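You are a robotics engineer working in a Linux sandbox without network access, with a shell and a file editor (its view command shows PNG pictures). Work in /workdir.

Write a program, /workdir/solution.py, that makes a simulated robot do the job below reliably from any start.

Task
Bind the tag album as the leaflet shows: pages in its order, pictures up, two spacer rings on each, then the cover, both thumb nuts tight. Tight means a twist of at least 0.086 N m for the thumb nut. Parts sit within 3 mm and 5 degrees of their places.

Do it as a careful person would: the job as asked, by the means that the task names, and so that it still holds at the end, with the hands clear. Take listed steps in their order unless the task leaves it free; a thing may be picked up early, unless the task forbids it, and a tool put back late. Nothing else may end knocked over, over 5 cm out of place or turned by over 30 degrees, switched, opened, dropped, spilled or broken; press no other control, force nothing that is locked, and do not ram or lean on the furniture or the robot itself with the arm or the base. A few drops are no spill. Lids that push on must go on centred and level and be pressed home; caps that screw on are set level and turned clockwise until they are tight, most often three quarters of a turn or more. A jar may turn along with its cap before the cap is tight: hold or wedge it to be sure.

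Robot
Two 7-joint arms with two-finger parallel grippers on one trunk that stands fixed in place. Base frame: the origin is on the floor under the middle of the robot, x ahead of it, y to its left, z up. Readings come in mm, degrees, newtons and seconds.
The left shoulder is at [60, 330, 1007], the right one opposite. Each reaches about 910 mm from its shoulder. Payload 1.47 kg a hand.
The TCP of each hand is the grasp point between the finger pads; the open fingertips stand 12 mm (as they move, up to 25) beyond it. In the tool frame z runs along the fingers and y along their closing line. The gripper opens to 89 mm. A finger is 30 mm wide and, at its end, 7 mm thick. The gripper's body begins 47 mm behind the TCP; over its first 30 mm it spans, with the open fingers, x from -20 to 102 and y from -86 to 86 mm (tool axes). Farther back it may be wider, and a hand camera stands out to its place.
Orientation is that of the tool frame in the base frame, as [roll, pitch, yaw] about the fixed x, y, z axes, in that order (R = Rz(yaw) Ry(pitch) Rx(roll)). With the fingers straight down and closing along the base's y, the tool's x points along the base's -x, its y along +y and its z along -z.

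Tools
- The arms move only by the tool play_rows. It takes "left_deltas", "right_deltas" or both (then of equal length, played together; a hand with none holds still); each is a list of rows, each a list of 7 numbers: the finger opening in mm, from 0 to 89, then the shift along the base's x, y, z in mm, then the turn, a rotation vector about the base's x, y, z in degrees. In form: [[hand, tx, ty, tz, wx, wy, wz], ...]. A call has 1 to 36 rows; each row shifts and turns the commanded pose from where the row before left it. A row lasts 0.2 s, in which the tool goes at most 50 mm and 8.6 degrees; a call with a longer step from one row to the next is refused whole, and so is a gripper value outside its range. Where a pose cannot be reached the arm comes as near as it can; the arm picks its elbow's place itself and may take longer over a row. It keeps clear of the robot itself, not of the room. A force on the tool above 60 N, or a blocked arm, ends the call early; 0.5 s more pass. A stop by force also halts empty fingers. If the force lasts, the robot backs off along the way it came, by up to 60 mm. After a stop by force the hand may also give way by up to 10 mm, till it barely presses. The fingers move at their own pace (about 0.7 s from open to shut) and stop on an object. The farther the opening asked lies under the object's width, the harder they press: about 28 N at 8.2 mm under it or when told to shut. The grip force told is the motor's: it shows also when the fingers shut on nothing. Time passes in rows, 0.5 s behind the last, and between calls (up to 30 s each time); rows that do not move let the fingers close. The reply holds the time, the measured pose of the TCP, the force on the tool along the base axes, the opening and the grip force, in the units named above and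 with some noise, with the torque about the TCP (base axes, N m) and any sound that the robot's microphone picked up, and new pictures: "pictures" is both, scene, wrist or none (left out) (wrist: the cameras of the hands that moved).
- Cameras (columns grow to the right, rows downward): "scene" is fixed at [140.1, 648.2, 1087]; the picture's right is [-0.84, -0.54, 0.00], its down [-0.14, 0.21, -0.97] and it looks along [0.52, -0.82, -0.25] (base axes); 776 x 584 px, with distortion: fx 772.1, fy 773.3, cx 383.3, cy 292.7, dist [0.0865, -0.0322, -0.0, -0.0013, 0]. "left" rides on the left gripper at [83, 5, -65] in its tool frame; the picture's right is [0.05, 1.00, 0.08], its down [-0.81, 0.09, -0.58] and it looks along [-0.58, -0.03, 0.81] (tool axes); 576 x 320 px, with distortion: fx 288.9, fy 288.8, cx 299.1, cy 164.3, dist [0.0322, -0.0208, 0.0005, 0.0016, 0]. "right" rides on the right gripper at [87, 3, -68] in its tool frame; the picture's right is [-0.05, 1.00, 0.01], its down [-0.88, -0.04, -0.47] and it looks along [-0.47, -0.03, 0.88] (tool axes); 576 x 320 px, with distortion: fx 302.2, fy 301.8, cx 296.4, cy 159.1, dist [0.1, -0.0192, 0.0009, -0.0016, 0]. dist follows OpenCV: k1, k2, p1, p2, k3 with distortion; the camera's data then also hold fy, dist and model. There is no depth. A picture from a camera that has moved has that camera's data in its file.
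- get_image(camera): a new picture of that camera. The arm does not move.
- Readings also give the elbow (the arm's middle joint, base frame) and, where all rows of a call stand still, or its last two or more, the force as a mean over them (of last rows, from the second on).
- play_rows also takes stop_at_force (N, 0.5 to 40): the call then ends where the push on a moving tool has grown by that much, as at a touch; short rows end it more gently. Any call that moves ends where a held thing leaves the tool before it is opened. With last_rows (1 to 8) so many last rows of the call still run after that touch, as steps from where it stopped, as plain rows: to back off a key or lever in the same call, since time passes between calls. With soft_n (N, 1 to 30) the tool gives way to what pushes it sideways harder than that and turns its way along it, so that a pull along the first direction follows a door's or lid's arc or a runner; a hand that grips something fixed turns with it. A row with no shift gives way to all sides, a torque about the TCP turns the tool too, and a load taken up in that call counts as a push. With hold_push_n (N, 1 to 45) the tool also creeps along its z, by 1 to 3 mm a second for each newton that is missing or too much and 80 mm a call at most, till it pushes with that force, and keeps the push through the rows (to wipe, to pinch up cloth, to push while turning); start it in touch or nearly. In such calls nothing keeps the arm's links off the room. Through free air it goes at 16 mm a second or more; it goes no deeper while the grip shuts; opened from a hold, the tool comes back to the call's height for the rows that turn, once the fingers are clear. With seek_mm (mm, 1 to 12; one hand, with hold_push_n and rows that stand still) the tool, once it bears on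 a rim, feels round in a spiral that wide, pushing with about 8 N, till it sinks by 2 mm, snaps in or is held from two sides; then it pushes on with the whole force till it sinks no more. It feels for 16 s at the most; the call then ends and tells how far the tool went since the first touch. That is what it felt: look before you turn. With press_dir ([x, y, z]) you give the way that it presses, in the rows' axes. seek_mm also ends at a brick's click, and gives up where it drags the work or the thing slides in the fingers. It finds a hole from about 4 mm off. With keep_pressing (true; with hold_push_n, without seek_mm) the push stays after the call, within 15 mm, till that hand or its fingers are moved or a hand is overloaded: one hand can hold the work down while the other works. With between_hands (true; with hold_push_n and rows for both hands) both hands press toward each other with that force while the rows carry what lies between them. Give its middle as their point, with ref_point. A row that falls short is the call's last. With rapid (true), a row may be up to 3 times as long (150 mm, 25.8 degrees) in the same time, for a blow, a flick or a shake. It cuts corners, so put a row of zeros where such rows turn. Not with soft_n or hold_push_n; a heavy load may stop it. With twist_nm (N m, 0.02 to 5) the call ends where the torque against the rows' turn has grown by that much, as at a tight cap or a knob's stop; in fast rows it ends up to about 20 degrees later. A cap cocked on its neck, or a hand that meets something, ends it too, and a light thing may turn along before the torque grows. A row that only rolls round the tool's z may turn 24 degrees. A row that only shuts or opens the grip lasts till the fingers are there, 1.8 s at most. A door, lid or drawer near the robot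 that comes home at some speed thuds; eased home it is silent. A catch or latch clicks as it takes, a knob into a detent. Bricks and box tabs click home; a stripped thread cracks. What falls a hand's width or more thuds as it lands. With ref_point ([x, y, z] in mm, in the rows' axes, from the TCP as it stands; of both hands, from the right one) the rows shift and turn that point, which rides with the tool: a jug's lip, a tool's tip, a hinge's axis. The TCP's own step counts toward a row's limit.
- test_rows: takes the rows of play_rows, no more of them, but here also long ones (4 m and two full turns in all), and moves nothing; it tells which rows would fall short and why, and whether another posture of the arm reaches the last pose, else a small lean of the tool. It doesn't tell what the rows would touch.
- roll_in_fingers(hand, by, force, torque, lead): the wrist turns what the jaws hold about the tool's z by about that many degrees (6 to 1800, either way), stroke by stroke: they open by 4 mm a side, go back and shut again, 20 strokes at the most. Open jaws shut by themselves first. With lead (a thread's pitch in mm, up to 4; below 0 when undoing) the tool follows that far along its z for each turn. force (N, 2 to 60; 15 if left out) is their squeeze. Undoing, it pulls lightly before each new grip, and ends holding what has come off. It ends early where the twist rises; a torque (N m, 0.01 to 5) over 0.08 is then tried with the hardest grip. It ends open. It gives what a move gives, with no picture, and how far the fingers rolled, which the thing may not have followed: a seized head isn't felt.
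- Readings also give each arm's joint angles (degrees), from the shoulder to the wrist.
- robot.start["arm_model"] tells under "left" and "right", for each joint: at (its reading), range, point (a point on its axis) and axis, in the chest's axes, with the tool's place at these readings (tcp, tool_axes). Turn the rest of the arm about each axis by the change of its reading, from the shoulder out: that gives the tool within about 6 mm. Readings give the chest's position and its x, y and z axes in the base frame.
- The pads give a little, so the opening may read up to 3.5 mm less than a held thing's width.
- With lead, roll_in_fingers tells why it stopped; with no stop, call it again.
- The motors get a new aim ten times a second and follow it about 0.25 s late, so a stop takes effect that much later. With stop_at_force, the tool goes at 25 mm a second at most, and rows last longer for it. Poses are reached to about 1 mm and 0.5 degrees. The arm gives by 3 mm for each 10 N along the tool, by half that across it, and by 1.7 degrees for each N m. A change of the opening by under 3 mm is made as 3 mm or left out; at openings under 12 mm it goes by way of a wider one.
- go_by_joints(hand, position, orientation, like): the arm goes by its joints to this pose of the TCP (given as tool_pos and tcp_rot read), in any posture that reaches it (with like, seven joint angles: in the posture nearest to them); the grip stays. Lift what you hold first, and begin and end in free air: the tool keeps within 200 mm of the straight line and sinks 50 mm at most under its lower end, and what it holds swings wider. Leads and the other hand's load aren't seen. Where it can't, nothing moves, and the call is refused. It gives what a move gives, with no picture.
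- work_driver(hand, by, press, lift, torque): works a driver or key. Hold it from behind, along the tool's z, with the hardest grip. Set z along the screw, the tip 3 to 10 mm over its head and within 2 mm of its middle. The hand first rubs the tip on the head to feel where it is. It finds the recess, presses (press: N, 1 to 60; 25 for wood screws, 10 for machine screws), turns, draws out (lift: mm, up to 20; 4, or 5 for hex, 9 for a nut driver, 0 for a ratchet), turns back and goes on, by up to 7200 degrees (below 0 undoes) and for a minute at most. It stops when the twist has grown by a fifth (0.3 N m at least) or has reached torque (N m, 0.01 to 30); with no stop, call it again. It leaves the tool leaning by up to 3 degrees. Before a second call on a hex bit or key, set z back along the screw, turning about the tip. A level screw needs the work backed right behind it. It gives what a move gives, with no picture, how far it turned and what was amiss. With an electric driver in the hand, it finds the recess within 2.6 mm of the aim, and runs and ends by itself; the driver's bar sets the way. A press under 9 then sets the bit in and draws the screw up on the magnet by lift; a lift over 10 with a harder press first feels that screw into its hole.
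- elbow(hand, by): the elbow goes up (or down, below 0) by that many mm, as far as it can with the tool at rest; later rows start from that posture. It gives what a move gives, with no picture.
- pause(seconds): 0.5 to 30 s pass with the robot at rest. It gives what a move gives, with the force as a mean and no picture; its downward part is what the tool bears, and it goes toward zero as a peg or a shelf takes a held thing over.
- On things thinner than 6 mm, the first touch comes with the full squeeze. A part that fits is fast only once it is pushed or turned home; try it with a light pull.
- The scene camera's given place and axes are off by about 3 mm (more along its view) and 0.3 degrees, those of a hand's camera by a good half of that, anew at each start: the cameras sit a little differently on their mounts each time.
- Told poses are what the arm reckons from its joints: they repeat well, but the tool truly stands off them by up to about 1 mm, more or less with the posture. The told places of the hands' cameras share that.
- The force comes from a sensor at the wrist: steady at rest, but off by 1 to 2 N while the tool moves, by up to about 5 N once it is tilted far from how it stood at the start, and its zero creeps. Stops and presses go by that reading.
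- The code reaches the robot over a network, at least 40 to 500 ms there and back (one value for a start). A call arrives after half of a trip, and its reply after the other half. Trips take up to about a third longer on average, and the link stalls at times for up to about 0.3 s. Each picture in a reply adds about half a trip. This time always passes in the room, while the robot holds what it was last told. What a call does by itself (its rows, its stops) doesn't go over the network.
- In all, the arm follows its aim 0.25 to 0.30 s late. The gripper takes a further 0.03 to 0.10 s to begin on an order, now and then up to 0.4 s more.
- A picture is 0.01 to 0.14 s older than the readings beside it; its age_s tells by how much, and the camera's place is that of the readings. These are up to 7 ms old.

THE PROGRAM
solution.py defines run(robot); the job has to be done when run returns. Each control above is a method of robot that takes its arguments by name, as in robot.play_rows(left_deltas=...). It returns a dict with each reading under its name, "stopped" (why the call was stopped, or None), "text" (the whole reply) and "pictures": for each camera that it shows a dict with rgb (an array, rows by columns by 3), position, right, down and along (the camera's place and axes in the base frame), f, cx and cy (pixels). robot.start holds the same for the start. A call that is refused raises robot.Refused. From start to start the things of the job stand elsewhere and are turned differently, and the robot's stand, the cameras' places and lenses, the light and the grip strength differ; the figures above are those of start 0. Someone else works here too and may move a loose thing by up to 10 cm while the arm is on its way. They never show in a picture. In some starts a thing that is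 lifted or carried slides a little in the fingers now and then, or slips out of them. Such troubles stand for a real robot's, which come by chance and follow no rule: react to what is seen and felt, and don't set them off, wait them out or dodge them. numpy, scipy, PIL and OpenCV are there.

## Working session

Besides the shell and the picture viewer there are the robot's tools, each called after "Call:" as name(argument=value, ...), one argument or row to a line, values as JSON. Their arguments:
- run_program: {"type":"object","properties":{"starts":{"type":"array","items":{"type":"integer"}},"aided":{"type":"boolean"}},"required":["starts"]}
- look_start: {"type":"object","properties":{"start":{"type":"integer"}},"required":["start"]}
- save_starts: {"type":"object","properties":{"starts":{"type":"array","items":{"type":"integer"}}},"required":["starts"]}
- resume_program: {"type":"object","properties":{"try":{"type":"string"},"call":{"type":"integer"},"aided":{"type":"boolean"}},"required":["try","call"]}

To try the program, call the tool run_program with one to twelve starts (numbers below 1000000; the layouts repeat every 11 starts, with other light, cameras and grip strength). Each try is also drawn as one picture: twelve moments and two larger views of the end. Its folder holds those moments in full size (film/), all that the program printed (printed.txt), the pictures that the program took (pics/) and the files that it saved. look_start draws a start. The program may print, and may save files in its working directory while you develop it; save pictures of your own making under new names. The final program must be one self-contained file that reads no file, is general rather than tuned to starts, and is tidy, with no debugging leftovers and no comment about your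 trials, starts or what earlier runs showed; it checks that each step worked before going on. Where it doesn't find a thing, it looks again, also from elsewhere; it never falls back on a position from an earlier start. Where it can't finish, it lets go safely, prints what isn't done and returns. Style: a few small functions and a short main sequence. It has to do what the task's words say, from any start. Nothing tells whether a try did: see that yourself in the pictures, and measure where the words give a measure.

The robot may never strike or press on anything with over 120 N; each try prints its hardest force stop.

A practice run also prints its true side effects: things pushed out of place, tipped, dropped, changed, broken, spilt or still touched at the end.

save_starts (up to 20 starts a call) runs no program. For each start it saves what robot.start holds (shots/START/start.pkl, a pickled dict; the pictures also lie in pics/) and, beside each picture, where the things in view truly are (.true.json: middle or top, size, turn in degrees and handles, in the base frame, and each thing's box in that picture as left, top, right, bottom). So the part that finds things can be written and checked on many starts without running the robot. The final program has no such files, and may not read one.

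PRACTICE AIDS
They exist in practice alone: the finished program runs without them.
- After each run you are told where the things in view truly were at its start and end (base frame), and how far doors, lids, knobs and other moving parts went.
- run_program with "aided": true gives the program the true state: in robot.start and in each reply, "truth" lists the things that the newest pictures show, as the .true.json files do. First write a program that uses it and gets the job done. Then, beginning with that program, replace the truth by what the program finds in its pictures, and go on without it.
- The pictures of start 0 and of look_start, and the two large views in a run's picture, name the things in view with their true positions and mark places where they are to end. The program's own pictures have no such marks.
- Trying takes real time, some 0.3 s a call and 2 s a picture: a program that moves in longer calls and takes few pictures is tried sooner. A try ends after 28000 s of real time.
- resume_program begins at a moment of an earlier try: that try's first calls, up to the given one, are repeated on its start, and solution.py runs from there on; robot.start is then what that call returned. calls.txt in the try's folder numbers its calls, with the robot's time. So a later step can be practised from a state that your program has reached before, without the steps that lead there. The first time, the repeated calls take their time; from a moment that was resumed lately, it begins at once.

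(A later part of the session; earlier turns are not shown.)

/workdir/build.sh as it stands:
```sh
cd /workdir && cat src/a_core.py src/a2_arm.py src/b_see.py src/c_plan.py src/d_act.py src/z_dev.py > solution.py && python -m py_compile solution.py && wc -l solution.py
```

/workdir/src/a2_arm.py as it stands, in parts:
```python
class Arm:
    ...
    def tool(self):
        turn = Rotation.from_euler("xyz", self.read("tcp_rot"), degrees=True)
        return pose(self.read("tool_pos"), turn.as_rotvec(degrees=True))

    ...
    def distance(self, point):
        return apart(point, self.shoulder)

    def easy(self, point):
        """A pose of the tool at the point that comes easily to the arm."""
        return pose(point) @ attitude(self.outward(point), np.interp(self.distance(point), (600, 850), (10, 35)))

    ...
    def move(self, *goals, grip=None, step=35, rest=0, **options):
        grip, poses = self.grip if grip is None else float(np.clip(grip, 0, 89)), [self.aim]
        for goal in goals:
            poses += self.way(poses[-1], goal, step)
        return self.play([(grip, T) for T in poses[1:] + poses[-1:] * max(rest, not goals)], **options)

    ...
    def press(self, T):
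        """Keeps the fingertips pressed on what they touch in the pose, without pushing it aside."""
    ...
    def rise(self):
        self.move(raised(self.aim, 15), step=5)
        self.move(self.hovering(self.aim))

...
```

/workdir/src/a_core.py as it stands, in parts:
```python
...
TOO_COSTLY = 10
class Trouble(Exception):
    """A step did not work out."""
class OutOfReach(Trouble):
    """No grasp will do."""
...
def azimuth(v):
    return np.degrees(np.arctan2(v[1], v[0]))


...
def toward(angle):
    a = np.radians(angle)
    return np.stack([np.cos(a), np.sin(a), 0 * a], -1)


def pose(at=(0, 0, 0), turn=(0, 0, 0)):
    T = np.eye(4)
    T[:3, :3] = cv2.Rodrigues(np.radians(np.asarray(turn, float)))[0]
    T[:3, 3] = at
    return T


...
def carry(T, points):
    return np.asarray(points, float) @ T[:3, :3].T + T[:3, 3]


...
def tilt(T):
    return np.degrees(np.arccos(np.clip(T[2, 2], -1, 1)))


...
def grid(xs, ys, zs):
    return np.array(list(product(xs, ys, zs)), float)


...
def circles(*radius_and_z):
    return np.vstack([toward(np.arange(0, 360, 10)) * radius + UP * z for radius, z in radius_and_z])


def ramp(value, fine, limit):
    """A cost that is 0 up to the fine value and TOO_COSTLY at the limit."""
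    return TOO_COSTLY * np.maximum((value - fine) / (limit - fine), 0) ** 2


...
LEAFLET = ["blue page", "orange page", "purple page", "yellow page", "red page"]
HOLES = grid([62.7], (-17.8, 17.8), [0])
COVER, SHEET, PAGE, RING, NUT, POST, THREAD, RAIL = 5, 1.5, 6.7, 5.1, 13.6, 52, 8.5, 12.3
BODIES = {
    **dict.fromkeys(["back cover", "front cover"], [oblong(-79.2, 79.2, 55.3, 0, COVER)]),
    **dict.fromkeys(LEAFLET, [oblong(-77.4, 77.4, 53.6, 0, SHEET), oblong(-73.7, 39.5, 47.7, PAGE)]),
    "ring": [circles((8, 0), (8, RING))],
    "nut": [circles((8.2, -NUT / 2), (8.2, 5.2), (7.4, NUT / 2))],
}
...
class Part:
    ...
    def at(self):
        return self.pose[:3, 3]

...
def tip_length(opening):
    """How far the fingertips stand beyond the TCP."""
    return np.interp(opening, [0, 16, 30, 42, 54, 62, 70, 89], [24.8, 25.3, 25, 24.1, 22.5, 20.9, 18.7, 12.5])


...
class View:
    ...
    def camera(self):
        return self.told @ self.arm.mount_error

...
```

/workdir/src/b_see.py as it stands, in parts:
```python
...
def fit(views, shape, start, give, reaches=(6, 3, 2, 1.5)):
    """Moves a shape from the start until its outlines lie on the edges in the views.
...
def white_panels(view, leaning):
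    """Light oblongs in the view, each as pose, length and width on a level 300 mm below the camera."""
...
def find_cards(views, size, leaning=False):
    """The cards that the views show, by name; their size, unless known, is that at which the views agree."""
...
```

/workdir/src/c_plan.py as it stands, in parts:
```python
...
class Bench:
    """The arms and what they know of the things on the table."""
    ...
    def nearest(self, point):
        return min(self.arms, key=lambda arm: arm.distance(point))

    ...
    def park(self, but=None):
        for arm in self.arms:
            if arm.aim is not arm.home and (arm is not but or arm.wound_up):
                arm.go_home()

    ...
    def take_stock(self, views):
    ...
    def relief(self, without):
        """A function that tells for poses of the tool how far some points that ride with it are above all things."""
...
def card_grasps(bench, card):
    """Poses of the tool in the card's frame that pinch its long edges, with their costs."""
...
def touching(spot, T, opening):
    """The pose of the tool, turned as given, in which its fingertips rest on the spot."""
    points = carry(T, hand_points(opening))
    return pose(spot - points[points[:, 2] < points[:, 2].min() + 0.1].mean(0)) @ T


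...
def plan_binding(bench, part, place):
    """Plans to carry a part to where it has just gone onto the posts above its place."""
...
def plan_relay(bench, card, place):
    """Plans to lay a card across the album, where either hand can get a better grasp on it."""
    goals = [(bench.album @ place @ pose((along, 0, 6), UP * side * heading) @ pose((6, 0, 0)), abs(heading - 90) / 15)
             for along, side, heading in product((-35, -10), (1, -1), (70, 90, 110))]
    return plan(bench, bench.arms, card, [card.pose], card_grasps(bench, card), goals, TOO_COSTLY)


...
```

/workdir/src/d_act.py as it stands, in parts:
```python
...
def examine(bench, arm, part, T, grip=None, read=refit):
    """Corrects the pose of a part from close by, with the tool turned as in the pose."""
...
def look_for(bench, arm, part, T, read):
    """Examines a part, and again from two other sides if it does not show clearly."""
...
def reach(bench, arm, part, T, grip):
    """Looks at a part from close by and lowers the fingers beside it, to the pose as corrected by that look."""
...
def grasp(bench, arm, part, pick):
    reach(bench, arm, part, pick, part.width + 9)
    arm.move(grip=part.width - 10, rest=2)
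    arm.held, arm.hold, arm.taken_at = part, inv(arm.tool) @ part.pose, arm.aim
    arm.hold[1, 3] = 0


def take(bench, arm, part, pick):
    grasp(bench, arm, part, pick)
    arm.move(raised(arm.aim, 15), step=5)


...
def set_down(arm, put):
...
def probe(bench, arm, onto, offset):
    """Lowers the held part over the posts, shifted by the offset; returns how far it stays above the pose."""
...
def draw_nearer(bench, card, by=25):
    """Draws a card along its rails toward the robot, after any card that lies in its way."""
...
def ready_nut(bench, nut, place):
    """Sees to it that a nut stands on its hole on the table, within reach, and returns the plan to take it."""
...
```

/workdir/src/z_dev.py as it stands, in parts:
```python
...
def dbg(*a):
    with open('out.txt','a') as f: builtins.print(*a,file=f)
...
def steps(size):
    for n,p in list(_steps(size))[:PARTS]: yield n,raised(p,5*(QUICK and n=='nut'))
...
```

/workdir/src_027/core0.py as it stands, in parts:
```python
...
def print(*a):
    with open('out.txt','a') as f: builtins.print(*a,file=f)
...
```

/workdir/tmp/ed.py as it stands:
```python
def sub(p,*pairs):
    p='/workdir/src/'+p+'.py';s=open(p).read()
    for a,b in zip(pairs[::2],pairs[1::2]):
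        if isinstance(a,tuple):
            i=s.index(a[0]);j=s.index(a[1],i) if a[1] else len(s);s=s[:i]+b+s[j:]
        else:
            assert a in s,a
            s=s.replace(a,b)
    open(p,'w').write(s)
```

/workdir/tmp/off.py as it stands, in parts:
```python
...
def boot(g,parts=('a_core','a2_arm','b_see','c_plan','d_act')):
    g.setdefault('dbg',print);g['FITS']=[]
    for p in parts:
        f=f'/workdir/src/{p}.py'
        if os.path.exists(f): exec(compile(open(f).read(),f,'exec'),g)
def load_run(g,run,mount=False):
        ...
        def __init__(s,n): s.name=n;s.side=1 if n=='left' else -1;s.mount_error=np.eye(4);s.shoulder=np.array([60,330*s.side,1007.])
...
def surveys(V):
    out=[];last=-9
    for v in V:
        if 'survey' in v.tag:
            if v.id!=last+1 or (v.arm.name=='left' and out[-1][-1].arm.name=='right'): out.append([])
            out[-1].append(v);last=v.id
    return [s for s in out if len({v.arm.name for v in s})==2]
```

```bash
cd /workdir/tmp; python - <<'E'
from ed import sub
sub('a_core','''        self.width = np.ptp(self.body[:, 1])
''','''        self.width, self.edge = np.ptp(self.body[:, 1]), BODIES[name][0][:, 2].max() * size
''')
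sub('b_see','''def white_panels(view):
    """Light oblongs in the view, each as pose, length and width on a level 300 mm below the camera."""
''','''def white_panels(view, leaning):
    """Light oblongs in the view, each as pose, length and width on a level 300 mm below the camera."""
    filled, stout, slim = (0.88, 1.7, 3.7) if leaning else (0.93, 2, 2.75)
''','area > 0.93 * a * b and 2 < max(a, b) / min(a, b) < 2.75','area > filled * a * b and stout < max(a, b) / min(a, b) < slim',
'def card_sightings(view):','def card_sightings(view, leaning):','in white_panels(view):','in white_panels(view, leaning):',
'"back cover" if length > 2.37 * width else','"back cover" if length > 2.37 * width and not leaning else',
'''(-4, 0, 4), BODIES[card.name][0][-1:, 2]))''','''(-4, 0, 4), [card.edge]))''',
'''    return np.nan_to_num(np.nanmedian(norm(np.log(tints[0] / tints[1]), axis=2), axis=1), nan=0.35)
''','''    return np.ma.median(np.ma.masked_invalid(norm(np.log(tints[0] / tints[1]), axis=2)), axis=1).filled(0.35)
''','def find_cards(views, size):','def find_cards(views, size, leaning=False):','in card_sightings(view):','in card_sightings(view, leaning):',
'''    size, give = size or np.median(sizes), (5, 5, 5, 2, 2, 3, 0 if size else 0.02)
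''','''    freedom = [(5, 5, 5, 20, 10, 3), (14, 9, 6, 3, 2)] if leaning else [(5, 5, 5, 2, 2, 3, 0 if size else 0.02)]
    size = size or np.median(sizes)
''','pose(-looks[0][0].mean(0)), give)','pose(-looks[0][0].mean(0)), *freedom)','if matched > 0.3 and abs','if matched > (0.7 if leaning else 0.3) and abs',
'def refit(views, part, least=0.55, or_at=()):','def refit(views, part, least=0.55, or_at=(), also=()):',
'fits = [fit(views, part.looks, start, [4, 4, 4, *turns], reaches)','fits = [fit(views, [*part.looks, *also], start, [4, 4, 4, *turns], reaches)')
sub('c_plan','''        cards = find_cards(views, self.size)
''','''        cards = find_cards(views, self.size)
        if self.size and {*LEAFLET, "front cover"} - {*cards, *dict(self.bound)}:
            cards = {**find_cards(views, self.size, leaning=True), **cards}
''','def card_grasps(bench, card):','def card_grasps(card):',
'''    edge, tip = BODIES[card.name][0][:, 2].max() * card.size, tip_length(card.width)
    depths = {7.5: 0, 4.5: 1, edge - 2: 7}
    for along, heading, pitch, roll, depth in product(range(-48, 43, 6), (0, 180), range(-20, 41, 5), (-7, 0, 7), depths):
''','''    tip, depths, pitches = tip_length(card.width), {7.5: 0, 4.5: 1, card.edge - 2: 7}, range(-20, 41, 5)
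    for along, heading, pitch, roll, depth in product(range(-48, 43, 6), (0, 180), pitches, (-7, 0, 7), depths):
''','pose((along, 0, edge))','pose((along, 0, card.edge))',
'card_grasps(bench, card), goals, limit)','card_grasps(card), goals, limit)','card_grasps(bench, card), goals, TOO_COSTLY)','card_grasps(card), goals, TOO_COSTLY)',
'''    return min(hooks, key=lambda hook: hook[0])[1]
''','''    cost, T = min(hooks, key=lambda hook: hook[0])
    if cost > 5 * TOO_COSTLY:
        raise OutOfReach(f"there is no room behind the {card.name}")
    return T


def plan_shove(bench, arm, card):
    """The direction in which a card that has fallen among other things gets into the open, within reach."""
    gap, surround = bench.relief(card), carry(card.pose, grid(range(-80, 81, 10), range(-40, 41, 8), [0]))

    def cost(way):
        spots = np.vstack([surround + by * way for by in (15, 30, 45, 60)])
        heights = -gap(np.array([pose((x, y, bench.table)) for x, y, _ in spots]), np.zeros((1, 3)))
        goal = card.at + 60 * way
        outside = -cv2.pointPolygonTest(bench.extent, tuple(goal[:2]), True)
        return heights.mean() + ramp(arm.distance(goal), 650, 900) + ramp(outside, -20, 40)

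    return min(toward(azimuth(card.pose[:3, 0]) + np.arange(0, 360, 15)), key=cost)
''')
sub('d_act','''        refit(views[-1:], part)
''','''        rim = circles((2.8 * part.size, part.edge - 0.6))
        refit(views[-1:], part, also=[(rim + hole * part.size, None) for hole in HOLES])
''',('''    for offset in (0, *circles((1.1, 0))[::6], *circles((2.1, 0))[3::6]):''','''    arm.move(rest=4, hold_push_n=8'''),'''    if beside < -2:
        bench.threaded = None
        raise Trouble("the nut does not meet its post")
    for offset in (0, *circles((1.1, 0))[::6], *circles((2.1, 0))[3::6]):
        if probe(bench, arm, onto, offset) < beside - 0.7:
            break
''',('def ready_card(','def ready_nut('),'''def shove(bench, card, by=35):
    """Slides a fallen card toward the open with the fingertips on its face."""
    arm = bench.nearest(card.at)
    way = plan_shove(bench, arm, card)
    spot = carry(card.pose, (30 * way @ card.pose[:3, 0] - 10, 0, card.body[:, 2].max()))
    bench.park(but=arm)
    arm.move(grip=0)
    arm.press(touching(spot, arm.easy(spot), 0))
    dbg('SHOVE', way[:2], round(tilt(card.pose)))
    arm.move(pose(by * way) @ arm.aim, step=3, **PRESSING)
    arm.rise()
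    card.pose = pose(by * way) @ card.pose
    short = [pose(-part * by * way) @ card.pose for part in (0.5, 1)]
    look_for(bench, arm, card, arm.aim, partial(refit, or_at=short))


def ready_card(bench, card, place):
    """Sees to it that a card lies where a hand can take it to the posts, and returns the plan for that."""
    if card.name in bench.handled:
        look_for(bench, bench.nearest(card.at), card, bench.nearest(card.at).easy(card.at), refit)
    for _ in range(7):
        with suppress(OutOfReach):
            return plan_binding(bench, card, place)
        with suppress(OutOfReach):
            arm, pick, put = plan_relay(bench, card, place)
            dbg('NUTMOVE relay')
            take(bench, arm, card, pick)
            set_down(arm, put)
            examine(bench, arm, card, put)
            continue
        with suppress(OutOfReach):
            if bench.on_rails(card) and bench.nearest(card.at).distance(card.at) > 620:
                draw_nearer(bench, card)
                continue
        shove(bench, card)
    raise Trouble(f"the {card.name} stays out of reach")


''','''def take(bench, arm, part, pick):
    grasp(bench, arm, part, pick)
''','''def take(bench, arm, part, pick):
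    bench.handled.add(part.name)
    grasp(bench, arm, part, pick)
''')
sub('c_plan','''        self.wanted, self.duds = np.zeros(3), []
''','''        self.wanted, self.duds, self.handled = np.zeros(3), [], set()
''','''    def miss(self, part, place):''','''    def on_rails(self, card):
        return abs(card.at[2] - self.table - RAIL) < 4 and tilt(card.pose) < 4

    def miss(self, part, place):''','''    limit = TOO_COSTLY * (1 if abs(part.at[2] - bench.table - RAIL) < 4 else 2)
''','''    limit = TOO_COSTLY * (1 if bench.on_rails(part) else 2)
''')
sub('a2_arm','''        spot, push = self.tool[:3, 3], dict(hold_push_n=6, press_dir=[0, 0, -1], keep_pressing=True)
        self.move(rest=6, **push)
''','''        spot = self.tool[:3, 3]
        self.move(rest=6, **PRESSING)
''','step=3, rest=3, **push)','step=3, rest=3, **PRESSING)')
sub('a_core','TOO_COSTLY = 10\n','TOO_COSTLY = 10\nPRESSING = dict(hold_push_n=6, press_dir=[0, 0, -1], keep_pressing=True)\n')
E
cd ..; sh build.sh; grep -h -B14 "^DRAG" runs/02[278]_start*/out.txt | grep "^refit" | grep -o "\[[^]]*\] *$" | tr -d '[]' | awk '{y=$2<0?-$2:$2; print int(sqrt(($1-60)^2+(y-330)^2))}' | sort -n | tr '\n' ' '
cat > tmp/t88.py <<'E'
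import sys;sys.path.insert(0,'tmp')
from off import *
import warnings;warnings.simplefilter('error')
boot(globals())
def mk(arms):
    b=Bench.__new__(Bench);g=globals();A=g['Arm'];g['Arm']=lambda r,n:arms[n];b.__init__(None);g['Arm']=A;return b
warnings.simplefilter('ignore');arms,V=load_run(globals(),'028_start59',True);warnings.simplefilter('default')
b=mk(arms);S=surveys(V);dbg=lambda *a:None;b.take_stock(S[0]);b.bound+=list(steps(b.size))[:12]
for s in S[1:]:
    t=time.time();b.take_stock(s);c=b.cards.get('red page');print(list(b.cards),c and (c.at,round(tilt(c.pose))),round(time.time()-t))
    if c and tilt(c.pose)>20: t=time.time();print(plan_shove(b,b.nearest(c.at),c),time.time()-t)
E
python tmp/t88.py 2>&1 | cut -c1-200
```

```text
1419 solution.py
541 562 566 567 570 570 577 578 638 638 641 643 645 653 661 664 667 668 668 668 672 672 672 681 700 712 714 718 721 730 741 741 742 742 744 758 758 759 767 768 768 768 770 771 777 781 781 793 793 796 799 800 801 808 808 808 808 814 814 816 816 835 835 835 Exception ignored in: <_io.FileIO name='/workdir/src/a_core.py' mode='rb' closefd=True>
Traceback (most recent call last):
  File "/workdir/tmp/off.py", line 9, in boot
    if os.path.exists(f): exec(compile(open(f).read(),f,'exec'),g)
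ResourceWarning: unclosed file <_io.TextIOWrapper name='/workdir/src/a_core.py' mode='r' encoding='UTF-8'>
Exception ignored in: <_io.FileIO name='/workdir/src/a2_arm.py' mode='rb' closefd=True>
Traceback (most recent call last):
  File "/workdir/tmp/off.py", line 9, in boot
    if os.path.exists(f): exec(compile(open(f).read(),f,'exec'),g)
ResourceWarning: unclosed file <_io.TextIOWrapper name='/workdir/src/a2_arm.py' mode='r' encoding='UTF-8'>
Exception ignored in: <_io.FileIO name='/workdir/src/b_see.py' mode='rb' closefd=True>
Traceback (most recent call last):
  File "/workdir/tmp/off.py", line 9, in boot
    if os.path.exists(f): exec(compile(open(f).read(),f,'exec'),g)
ResourceWarning: unclosed file <_io.TextIOWrapper name='/workdir/src/b_see.py' mode='r' encoding='UTF-8'>
Exception ignored in: <_io.FileIO name='/workdir/src/c_plan.py' mode='rb' closefd=True>
Traceback (most recent call last):
  File "/workdir/tmp/off.py", line 9, in boot
    if os.path.exists(f): exec(compile(open(f).read(),f,'exec'),g)
ResourceWarning: unclosed file <_io.TextIOWrapper name='/workdir/src/c_plan.py' mode='r' encoding='UTF-8'>
Exception ignored in: <_io.FileIO name='/workdir/src/d_act.py' mode='rb' closefd=True>
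Traceback (most recent call last):
  File "/workdir/tmp/off.py", line 9, in boot
    if os.path.exists(f): exec(compile(open(f).read(),f,'exec'),g)
ResourceWarning: unclosed file <_io.TextIOWrapper name='/workdir/src/d_act.py' mode='r' encoding='UTF-8'>
['front cover', 'yellow page', 'red page'] (array([676.66, -64.07, 744.59]), 1) 7
['front cover', 'yellow page'] None 7
['front cover', 'yellow page'] None 7
['front cover', 'yellow page', 'red page'] (array([678.12, -64.88, 737.81]), 1) 7
['front cover', 'yellow page'] None 7Traceback (most recent call last):
  File "<stdin>", line 23, in <module>
  File "/workdir/tmp/ed.py", line 7, in sub
    assert a in s,a
           ^^^^^^
AssertionError: card_grasps(bench, card), goals, limit)
```

```bash
cd /workdir; wc -l src/*.py; cat src/a_core.py src/a2_arm.py; cat tmp/ed.py
```

```text
  186 src/a2_arm.py
  230 src/a_core.py
  277 src/b_see.py
  290 src/c_plan.py
   73 src/core0.py
  373 src/d_act.py
   21 src/exp1.py
   27 src/exp2.py
   19 src/exp3.py
   14 src/exp4.py
   20 src/exp5.py
  194 src/old_a_core.py
  135 src/old_b_see.py
   63 src/z_dev.py
 1922 total
"""Binds the tag album: five pages with two spacer rings on each, the front cover and two thumb nuts."""
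from contextlib import suppress
from functools import cached_property, partial
from itertools import product

import cv2
import numpy as np
from numpy.linalg import inv, norm
from scipy import ndimage
from scipy.spatial.transform import Rotation

UP = np.array([0.0, 0.0, 1.0])
TOO_COSTLY = 10


class Trouble(Exception):
    """A step did not work out."""


class OutOfReach(Trouble):
    """No grasp will do."""


class NotThere(Trouble):
    """A part does not show where it was expected."""


# ---------------------------------------------------------------- geometry (mm, degrees, 4 x 4 poses)

def wrap(angle):
    return (angle + 180) % 360 - 180


def azimuth(v):
    return np.degrees(np.arctan2(v[1], v[0]))


def apart(a, b):
    """The distance as seen from above."""
    return norm((a - b)[..., :2], axis=-1)


def toward(angle):
    a = np.radians(angle)
    return np.stack([np.cos(a), np.sin(a), 0 * a], -1)


def pose(at=(0, 0, 0), turn=(0, 0, 0)):
    T = np.eye(4)
    T[:3, :3] = cv2.Rodrigues(np.radians(np.asarray(turn, float)))[0]
    T[:3, 3] = at
    return T


def turn_of(T):
    return Rotation.from_matrix(T[:3, :3]).as_rotvec(degrees=True)


def carry(T, points):
    return np.asarray(points, float) @ T[:3, :3].T + T[:3, 3]


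def about(point, turn):
    return pose(point, turn) @ pose(-point)


def tilt(T):
    return np.degrees(np.arccos(np.clip(T[2, 2], -1, 1)))


def raised(T, by):
    return pose(UP * by) @ T


def attitude(heading, pitch=0, roll=0):
    """Fingers down with the camera on the side of the heading; pitch lifts the camera."""
    return pose(turn=UP * heading) @ pose(turn=(roll, 0, 0)) @ pose(turn=(0, -pitch, 0)) @ np.diag([1.0, -1, -1, 1])


def lean_and_heading(T):
    axis = np.cross(-UP, T[:3, 2])
    lean = axis / max(norm(axis), 1e-9) * np.degrees(np.arctan2(norm(axis), -T[2, 2]))
    return lean, azimuth((pose(turn=-lean) @ T)[:3, 0])


def on_level(eye, point, z):
    """Where the ray from the eye through the point meets the level z."""
    return eye + (point - eye) * (z - eye[2]) / (point - eye)[..., 2:]


def grid(xs, ys, zs):
    return np.array(list(product(xs, ys, zs)), float)


def oblong(start, end, width, *zs):
    return grid((start, end), (-width / 2, width / 2), zs)


def box(low, high):
    return grid(*np.linspace(low, high, 5).T)


def circles(*radius_and_z):
    return np.vstack([toward(np.arange(0, 360, 10)) * radius + UP * z for radius, z in radius_and_z])


def ramp(value, fine, limit):
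    """A cost that is 0 up to the fine value and TOO_COSTLY at the limit."""
    return TOO_COSTLY * np.maximum((value - fine) / (limit - fine), 0) ** 2


# ---------------------------------------------------------------- the kit
# The figures hold for a kit of size 1; the size of the kit at hand is measured. A card's x points to its
# holes. Cards and rings have their origin in the underside, a nut in its middle, with the hole toward -z.

LEAFLET = ["blue page", "orange page", "purple page", "yellow page", "red page"]
HOLES = grid([62.7], (-17.8, 17.8), [0])
COVER, SHEET, PAGE, RING, NUT, POST, THREAD, RAIL = 5, 1.5, 6.7, 5.1, 13.6, 52, 8.5, 12.3
BODIES = {
    **dict.fromkeys(["back cover", "front cover"], [oblong(-79.2, 79.2, 55.3, 0, COVER)]),
    **dict.fromkeys(LEAFLET, [oblong(-77.4, 77.4, 53.6, 0, SHEET), oblong(-73.7, 39.5, 47.7, PAGE)]),
    "ring": [circles((8, 0), (8, RING))],
    "nut": [circles((8.2, -NUT / 2), (8.2, 5.2), (7.4, NUT / 2))],
}
# Convex bodies whose outlines show in pictures, each with how it differs from its surroundings, if that is known.
LIGHTER, DARKER, YELLOWER = (1, 1, 1), (-1, -1, -1), (1.5, 1.5, -3)
LOOKS = {
    "back cover": [(oblong(-70.8, 48.3, 46.2, COVER), LIGHTER)],
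    "front cover": [(oblong(-57.2, 17.8, 34, COVER), LIGHTER)],
    **dict.fromkeys(LEAFLET, [(oblong(-65.1, 32.35, 39.7, PAGE), LIGHTER)]),
    "ring": [(circles((8, RING)), None), (circles((2.9, RING)), DARKER)],
    "nut": [(BODIES["nut"][0], YELLOWER), (circles((2.5, -NUT / 2)), DARKER)],
}
# A card's colour against the white of its panel, and how light the picture in that panel is.
TINTS = {"blue page": (0.47, 0.72, 1, 0.56), "orange page": (1, 0.57, 0.3, 0.34), "red page": (1, 0.37, 0.32, 0.7),
         "purple page": (0.82, 0.61, 1, 0.5), "yellow page": (1, 0.86, 0.35, 0.62), "cover": (0.79, 1, 0.96, 0.98)}


class Part:
    def __init__(self, name, place, size, views=()):
        self.name, self.pose, self.size, self.views = name, place, size, views
        self.looks = [(body * size, polarity) for body, polarity in LOOKS[name]]
        self.body = np.vstack(BODIES[name]) * size
        self.width, self.edge = np.ptp(self.body[:, 1]), BODIES[name][0][:, 2].max() * size
        self.round = name in ("ring", "nut")
        self.hole = np.zeros(3) if self.round else HOLES.mean(0) * size

    @property
    def at(self):
        return self.pose[:3, 3]

    @property
    def on_its_side(self):
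        return 45 < tilt(self.pose) < 135

    @property
    def corners(self):
        return carry(self.pose, self.body)


# ---------------------------------------------------------------- cameras and arms

def tip_length(opening):
    """How far the fingertips stand beyond the TCP."""
    return np.interp(opening, [0, 16, 30, 42, 54, 62, 70, 89], [24.8, 25.3, 25, 24.1, 22.5, 20.9, 18.7, 12.5])


def hand_points(opening):
    """Points on the fingers and on the front of the gripper, its camera and the wrist, in the tool frame."""
    tip, half = tip_length(opening), opening / 2
    finger = np.vstack([grid(np.linspace(-x, x, 7), (half + 1, half + thick), [tip - back]) for x, thick, back in
                        ((13, 7.4, 0), (15.5, 7.4, 2), (15.5, 7.4, 8), (15.5, 8, 16), (15.5, 10, 25), (15.5, 12, 36),
                         (15.5, 18, 43), (15.5, 24, 50), (15.5, 24, 60))])
    return np.vstack([finger, finger * (1, -1, 1), grid(range(-20, 21, 10), range(-80, 81, 10), [-47]),
                      grid([-20], range(-80, 81, 10), (-57, -67, -77)),
                      grid(range(30, 103, 6), range(-30, 31, 6), [-47]),
                      grid([-45], range(-40, 41, 10), range(-160, -89, 10))])


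class View:
    """A picture from a hand's camera, with the means to look up points of the room in it."""

    def __init__(self, arm, picture):
        self.arm, self.picture, self.tool, self.opening = arm, picture, arm.tool, arm.width
        self.told = pose(picture["position"])
        self.told[:3, :3] = np.column_stack([picture[k] for k in ("right", "down", "along")])
        self.white = np.percentile(picture["rgb"][::4, ::4], 75, axis=(0, 1)) + 1

    @property
    def camera(self):
        return self.told @ self.arm.mount_error

    @property
    def eye(self):
        return self.camera[:3, 3]

    @cached_property
    def image(self):
        self.image = cv2.GaussianBlur(np.float32(self.picture["rgb"]), (0, 0), 0.6)
        half, tip = self.opening / 2, tip_length(self.opening)
        finger = np.r_[grid((-16, 17), (half, half + 9), [tip + 1]), grid((-16, 17), (half, half + 24), [-25])]
        return self.hide(carry(self.tool, finger), carry(self.tool, finger * (1, -1, 1))).image

    def hide(self, *bodies):
        for points in bodies:
            cv2.fillConvexPoly(self.image, cv2.convexHull(np.int32(self.pixels(points).round())), (np.nan,) * 3)
        return self

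    def pixels(self, points):
        p = carry(inv(self.camera), points)
        x, y = np.moveaxis(np.clip(p[..., :2] / np.maximum(p[..., 2:], 1), -4, 4), -1, 0)
        lens, r = self.picture, np.minimum(x * x + y * y, 2.2)
        k1, k2, p1, p2, k3 = lens.get("dist", np.zeros(5))
        gain = np.polyval([k3, k2, k1, 1], r)
        u = x * gain + 2 * p1 * x * y + p2 * (r + 2 * x * x)
        v = y * gain + 2 * p2 * x * y + p1 * (r + 2 * y * y)
        return np.stack([u * lens["f"] + lens["cx"], v * lens.get("fy", lens["f"]) + lens["cy"]], -1)

    def sample(self, pixels):
        """Colours at a grid of pixels; NaN outside the picture and where it is hidden."""
        return cv2.remap(self.image, np.float32(pixels), None, cv2.INTER_LINEAR, borderValue=(np.nan,) * 3)

    def colours(self, points):
        return self.sample(self.pixels(points.reshape(-1, *points.shape[-2:]))).reshape(points.shape)

    def tint(self, points, rank=50):
        return np.percentile(self.colours(points), rank, axis=0) / self.white + 0.01

    def shows(self, points):
        return np.isfinite(self.colours(points)).all()


class Arm:
    def __init__(self, robot, name):
        self.robot, self.name, self.reply = robot, name, robot.start
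        self.side = 1 if name == "left" else -1
        self.shoulder = np.add(robot.start["chest position"], robot.start["arm_model"][name]["point"][0])
        self.home = pose(self.shoulder + (460, 150 * self.side, 0)) @ attitude(0, 10)
        self.aim, self.grip, self.mount_error = self.tool, self.width, np.eye(4)
        self.mount = inv(self.tool) @ View(self, robot.start["pictures"][name]).told
        self.clear_level = self.held = self.hold = self.taken_at = None

    def read(self, what):
        return np.array(self.reply[f"{self.name}_{what}"], float)

    @property
    def tool(self):
        turn = Rotation.from_euler("xyz", self.read("tcp_rot"), degrees=True)
        return pose(self.read("tool_pos"), turn.as_rotvec(degrees=True))

    @property
    def width(self):
        return float(self.read("width"))

    @property
    def twist(self):
        return self.read("wrist_torque")[2]

    def outward(self, point):
        return azimuth(point - self.shoulder)

    def distance(self, point):
        return apart(point, self.shoulder)

    def easy(self, point):
        """A pose of the tool at the point that comes easily to the arm."""
        return pose(point) @ attitude(self.outward(point), np.interp(self.distance(point), (600, 850), (10, 35)))

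    def posture(self, T):
        """For poses of the tool: how much farther the arm could stretch, and how its wrist is bent and twisted."""
        span = np.einsum("...i,...ij", self.shoulder - T[..., :3, 3], T[..., :3, :3])
        span = span - span * (76, 76, 0) / norm(span[..., :2], axis=-1, keepdims=True) + UP * 246.8
        length = norm(span, axis=-1, keepdims=True)
        elbow = 0.55 * span + T[..., 2, :3] * np.sqrt(np.maximum(298 ** 2 - (0.46 * length) ** 2, 0))
        x, y, z = np.moveaxis(-elbow, -1, 0)
        return 647.5 - length[..., 0], azimuth((z, np.hypot(x, y))), abs(azimuth((x, y)))

    def strain(self, T):
        slack, bend, twist = self.posture(T)
        return ramp(slack, 22, 2) + ramp(bend, 50, 22) + ramp(twist, 112, 155)

    def wrist_turn(self, T):
        """The heading counted from the middle of the last joint's range."""
        return wrap(lean_and_heading(T)[1] - self.outward(T[:3, 3]))

    def way(self, start, goal, step):
        """Poses from the start to the goal that turn the way round which the wrist can go."""
        ends = [np.r_[T[:3, 3], lean_and_heading(T)[0], self.outward(T[:3, 3]) + self.wrist_turn(T)]
                for T in (start, goal)]
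        change = ends[1] - ends[0]
        count = int(max(norm(change[:3]) / step, (norm(change[3:6]) + abs(change[6])) / min(step, 8))) + 1
        return [pose(c[:3], c[3:6]) @ attitude(c[6]) for c in np.linspace(*ends, count + 1)[1:]]

    def play(self, path, pictures="none", **options):
        """Plays a row for each opening and pose of the path; returns whether a stop has ended it."""
        rows = []
        for grip, T in path:
            rows.append(np.r_[grip, (T - self.aim)[:3, 3], turn_of(T @ inv(self.aim))].round(6).tolist())
            self.grip, self.aim = grip, T
        while rows:
            part, rows = rows[:36], rows[36:]
            self.reply = self.robot.play_rows(**{f"{self.name}_deltas": part}, **options,
                                              pictures="none" if rows else pictures)
            if self.held and part[-1][0] < self.held.width and not -8 < self.width - self.held.width < 3:
                lost, self.held, self.aim = self.held, None, self.tool
                raise Trouble(f"the {lost.name} is not in the hand")
            if self.reply["stopped"] or "out of reach" in self.reply["text"]:
                self.aim = self.tool
                if not (self.reply["stopped"] and options.keys() & {"stop_at_force", "twist_nm"}):
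                    raise Trouble(f"the {self.name} arm was stopped on its way")
                return True
        if norm((self.aim - self.tool)[:3, 3]) > 4:
            self.aim = self.tool
        return False

    def move(self, *goals, grip=None, step=35, rest=0, **options):
        grip, poses = self.grip if grip is None else float(np.clip(grip, 0, 89)), [self.aim]
        for goal in goals:
            poses += self.way(poses[-1], goal, step)
        return self.play([(grip, T) for T in poses[1:] + poses[-1:] * max(rest, not goals)], **options)

    @property
    def wound_up(self):
        return abs(self.read("joint angles")[2]) > 55

    def go_home(self):
        """Goes out of the way, in the end by the joints, into the posture with the elbow up."""
        if self.clear_level:
            with suppress(Trouble):
                self.move(*self.route(self.home))
        at, turn = self.home[:3, 3], Rotation.from_matrix(self.home[:3, :3]).as_euler("xyz", degrees=True)
        like = np.array([-self.side * self.outward(at), 15, 0, 105, 0, 60, self.side * self.wrist_turn(self.home)])
        self.reply = self.robot.go_by_joints(hand=self.name, position=at.tolist(), orientation=turn.tolist(),
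                                             like=like.tolist())
        self.aim = self.home

    def hovering(self, T):
        """The pose, raised till the hand and what it holds are clear above all things, and drawn into reach."""
        points = hand_points(self.grip)
        if self.held:
            points = np.r_[points, carry(self.hold, self.held.body)]
        T = raised(T, max(self.clear_level - carry(T, points)[:, 2].min(), 0))
        return pose(toward(self.outward(T[:3, 3])) * min(self.posture(T)[0] - 10, 0)) @ T

    def route(self, goal):
        """Poses that lead up, across and down to the goal."""
        if norm((goal - self.aim)[:2, 3]) < 8 and norm(turn_of(goal @ inv(self.aim))) < 6:
            return [goal]
        start, end = self.hovering(self.aim), self.hovering(goal)
        return [start, *map(self.hovering, self.way(start, end, 35)[2:-1:3]), end, goal]

    def settle(self, goal, point):
        """Comes down onto the goal, and again with a better aim, till the point that rides with the tool is right."""
        self.move(*self.route(raised(goal, 4)))
        aim, free = goal, self.read("wrist_force")
        for _ in range(4):
            self.move(raised(aim, 4), aim, step=4.5, rest=1)
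            if norm(self.read("wrist_force") - free) > 5:
                raise Trouble(f"something is in the way of the {self.name} hand")
            miss = goal @ inv(self.tool)
            dbg('settle', carry(miss, point) - point, turn_of(miss))
            if norm((carry(miss, point) - point) * (1, 1, 0.4)) < 0.45:
                return
            aim = miss @ aim

    def feel(self, shift, step=1.5):
        """Moves on gently; returns how far short of the whole shift a touch has stopped it."""
        goal = pose(shift) @ self.tool
        self.move(pose(shift) @ self.aim, step=step, stop_at_force=3)
        return (goal - self.tool)[:3, 3] @ shift / norm(shift) if self.reply["stopped"] else 0

    def press(self, T):
        """Keeps the fingertips pressed on what they touch in the pose, without pushing it aside."""
        self.move(*self.route(raised(T, 10)))
        self.move(raised(T, 4), step=2, rest=3)
        spot, push = self.tool[:3, 3], dict(hold_push_n=6, press_dir=[0, 0, -1], keep_pressing=True)
        self.move(rest=6, **push)
        if abs(self.tool - T)[2, 3] > 8:
            raise Trouble(f"there is nothing under the {self.name} hand")
        for _ in range(2):
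            self.move(pose((spot - self.tool[:3, 3]) * (1, 1, 0)) @ self.aim, step=3, rest=3, **push)

    def rise(self):
        self.move(raised(self.aim, 15), step=5)
        self.move(self.hovering(self.aim))

    def look(self, *goals, **options):
        self.move(*goals, rest=4, pictures="wrist", **options)
        return View(self, self.reply["pictures"][self.name])

    def sighting(self, point, T, ray):
        """The pose, shifted sideways till the camera sees the point along the ray of the tool frame."""
        eye = (T @ self.mount @ self.mount_error)[:3, 3]
        return pose(point - on_level(eye, eye + T[:3, :3] @ ray, point[2])) @ T

    def unseen(self, points, T, opening, screens):
        """The share of the points that would be outside the picture or hidden, with the tool in that pose."""
        view = View(self, self.robot.start["pictures"][self.name])
        view.tool, view.told, view.opening = T, T @ self.mount, opening
        view.hide(*screens)
        if self.held:
            view.hide(carry(T @ self.hold, self.held.body * 1.05))
        return np.isnan(view.colours(points)).mean()

    def study(self, points, T, grip=None, screens=()):
        """Two views of the points with the tool turned as in the pose, so that the arm's own errors cancel there."""
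        rays = grid(np.linspace(-0.2, -0.95, 6), np.linspace(-0.9, 0.9, 13), [1])
        poses = np.array([self.sighting(points.mean(0), self.hovering(T), ray) for ray in rays])
        steep = -rays @ T[2, :3] / norm(rays, axis=1)
        cost = self.strain(poses) + ramp(steep, 1, 0.3) + ramp(norm(rays - (-0.43, 0, 1), axis=1), 0, 2)
        cost += [TOO_COSTLY * self.unseen(points, T, grip or self.width, screens) for T in poses]
        pairs = cost + cost[:, None] + ramp(norm(rays - rays[:, None], axis=2), 0.7, 0)
        chosen = poses[list(np.unravel_index(pairs.argmin(), pairs.shape))]
        dbg('study', *rays[list(np.unravel_index(pairs.argmin(), pairs.shape))], pairs.min())
        return [self.look(*self.route(T), grip=grip).hide(*screens)
                for T in sorted(chosen, key=lambda T: norm(T - self.aim))]
def sub(p,*pairs):
    p='/workdir/src/'+p+'.py';s=open(p).read()
    for a,b in zip(pairs[::2],pairs[1::2]):
        if isinstance(a,tuple):
            i=s.index(a[0]);j=s.index(a[1],i) if a[1] else len(s);s=s[:i]+b+s[j:]
        else:
            assert a in s,a
            s=s.replace(a,b)
    open(p,'w').write(s)
```

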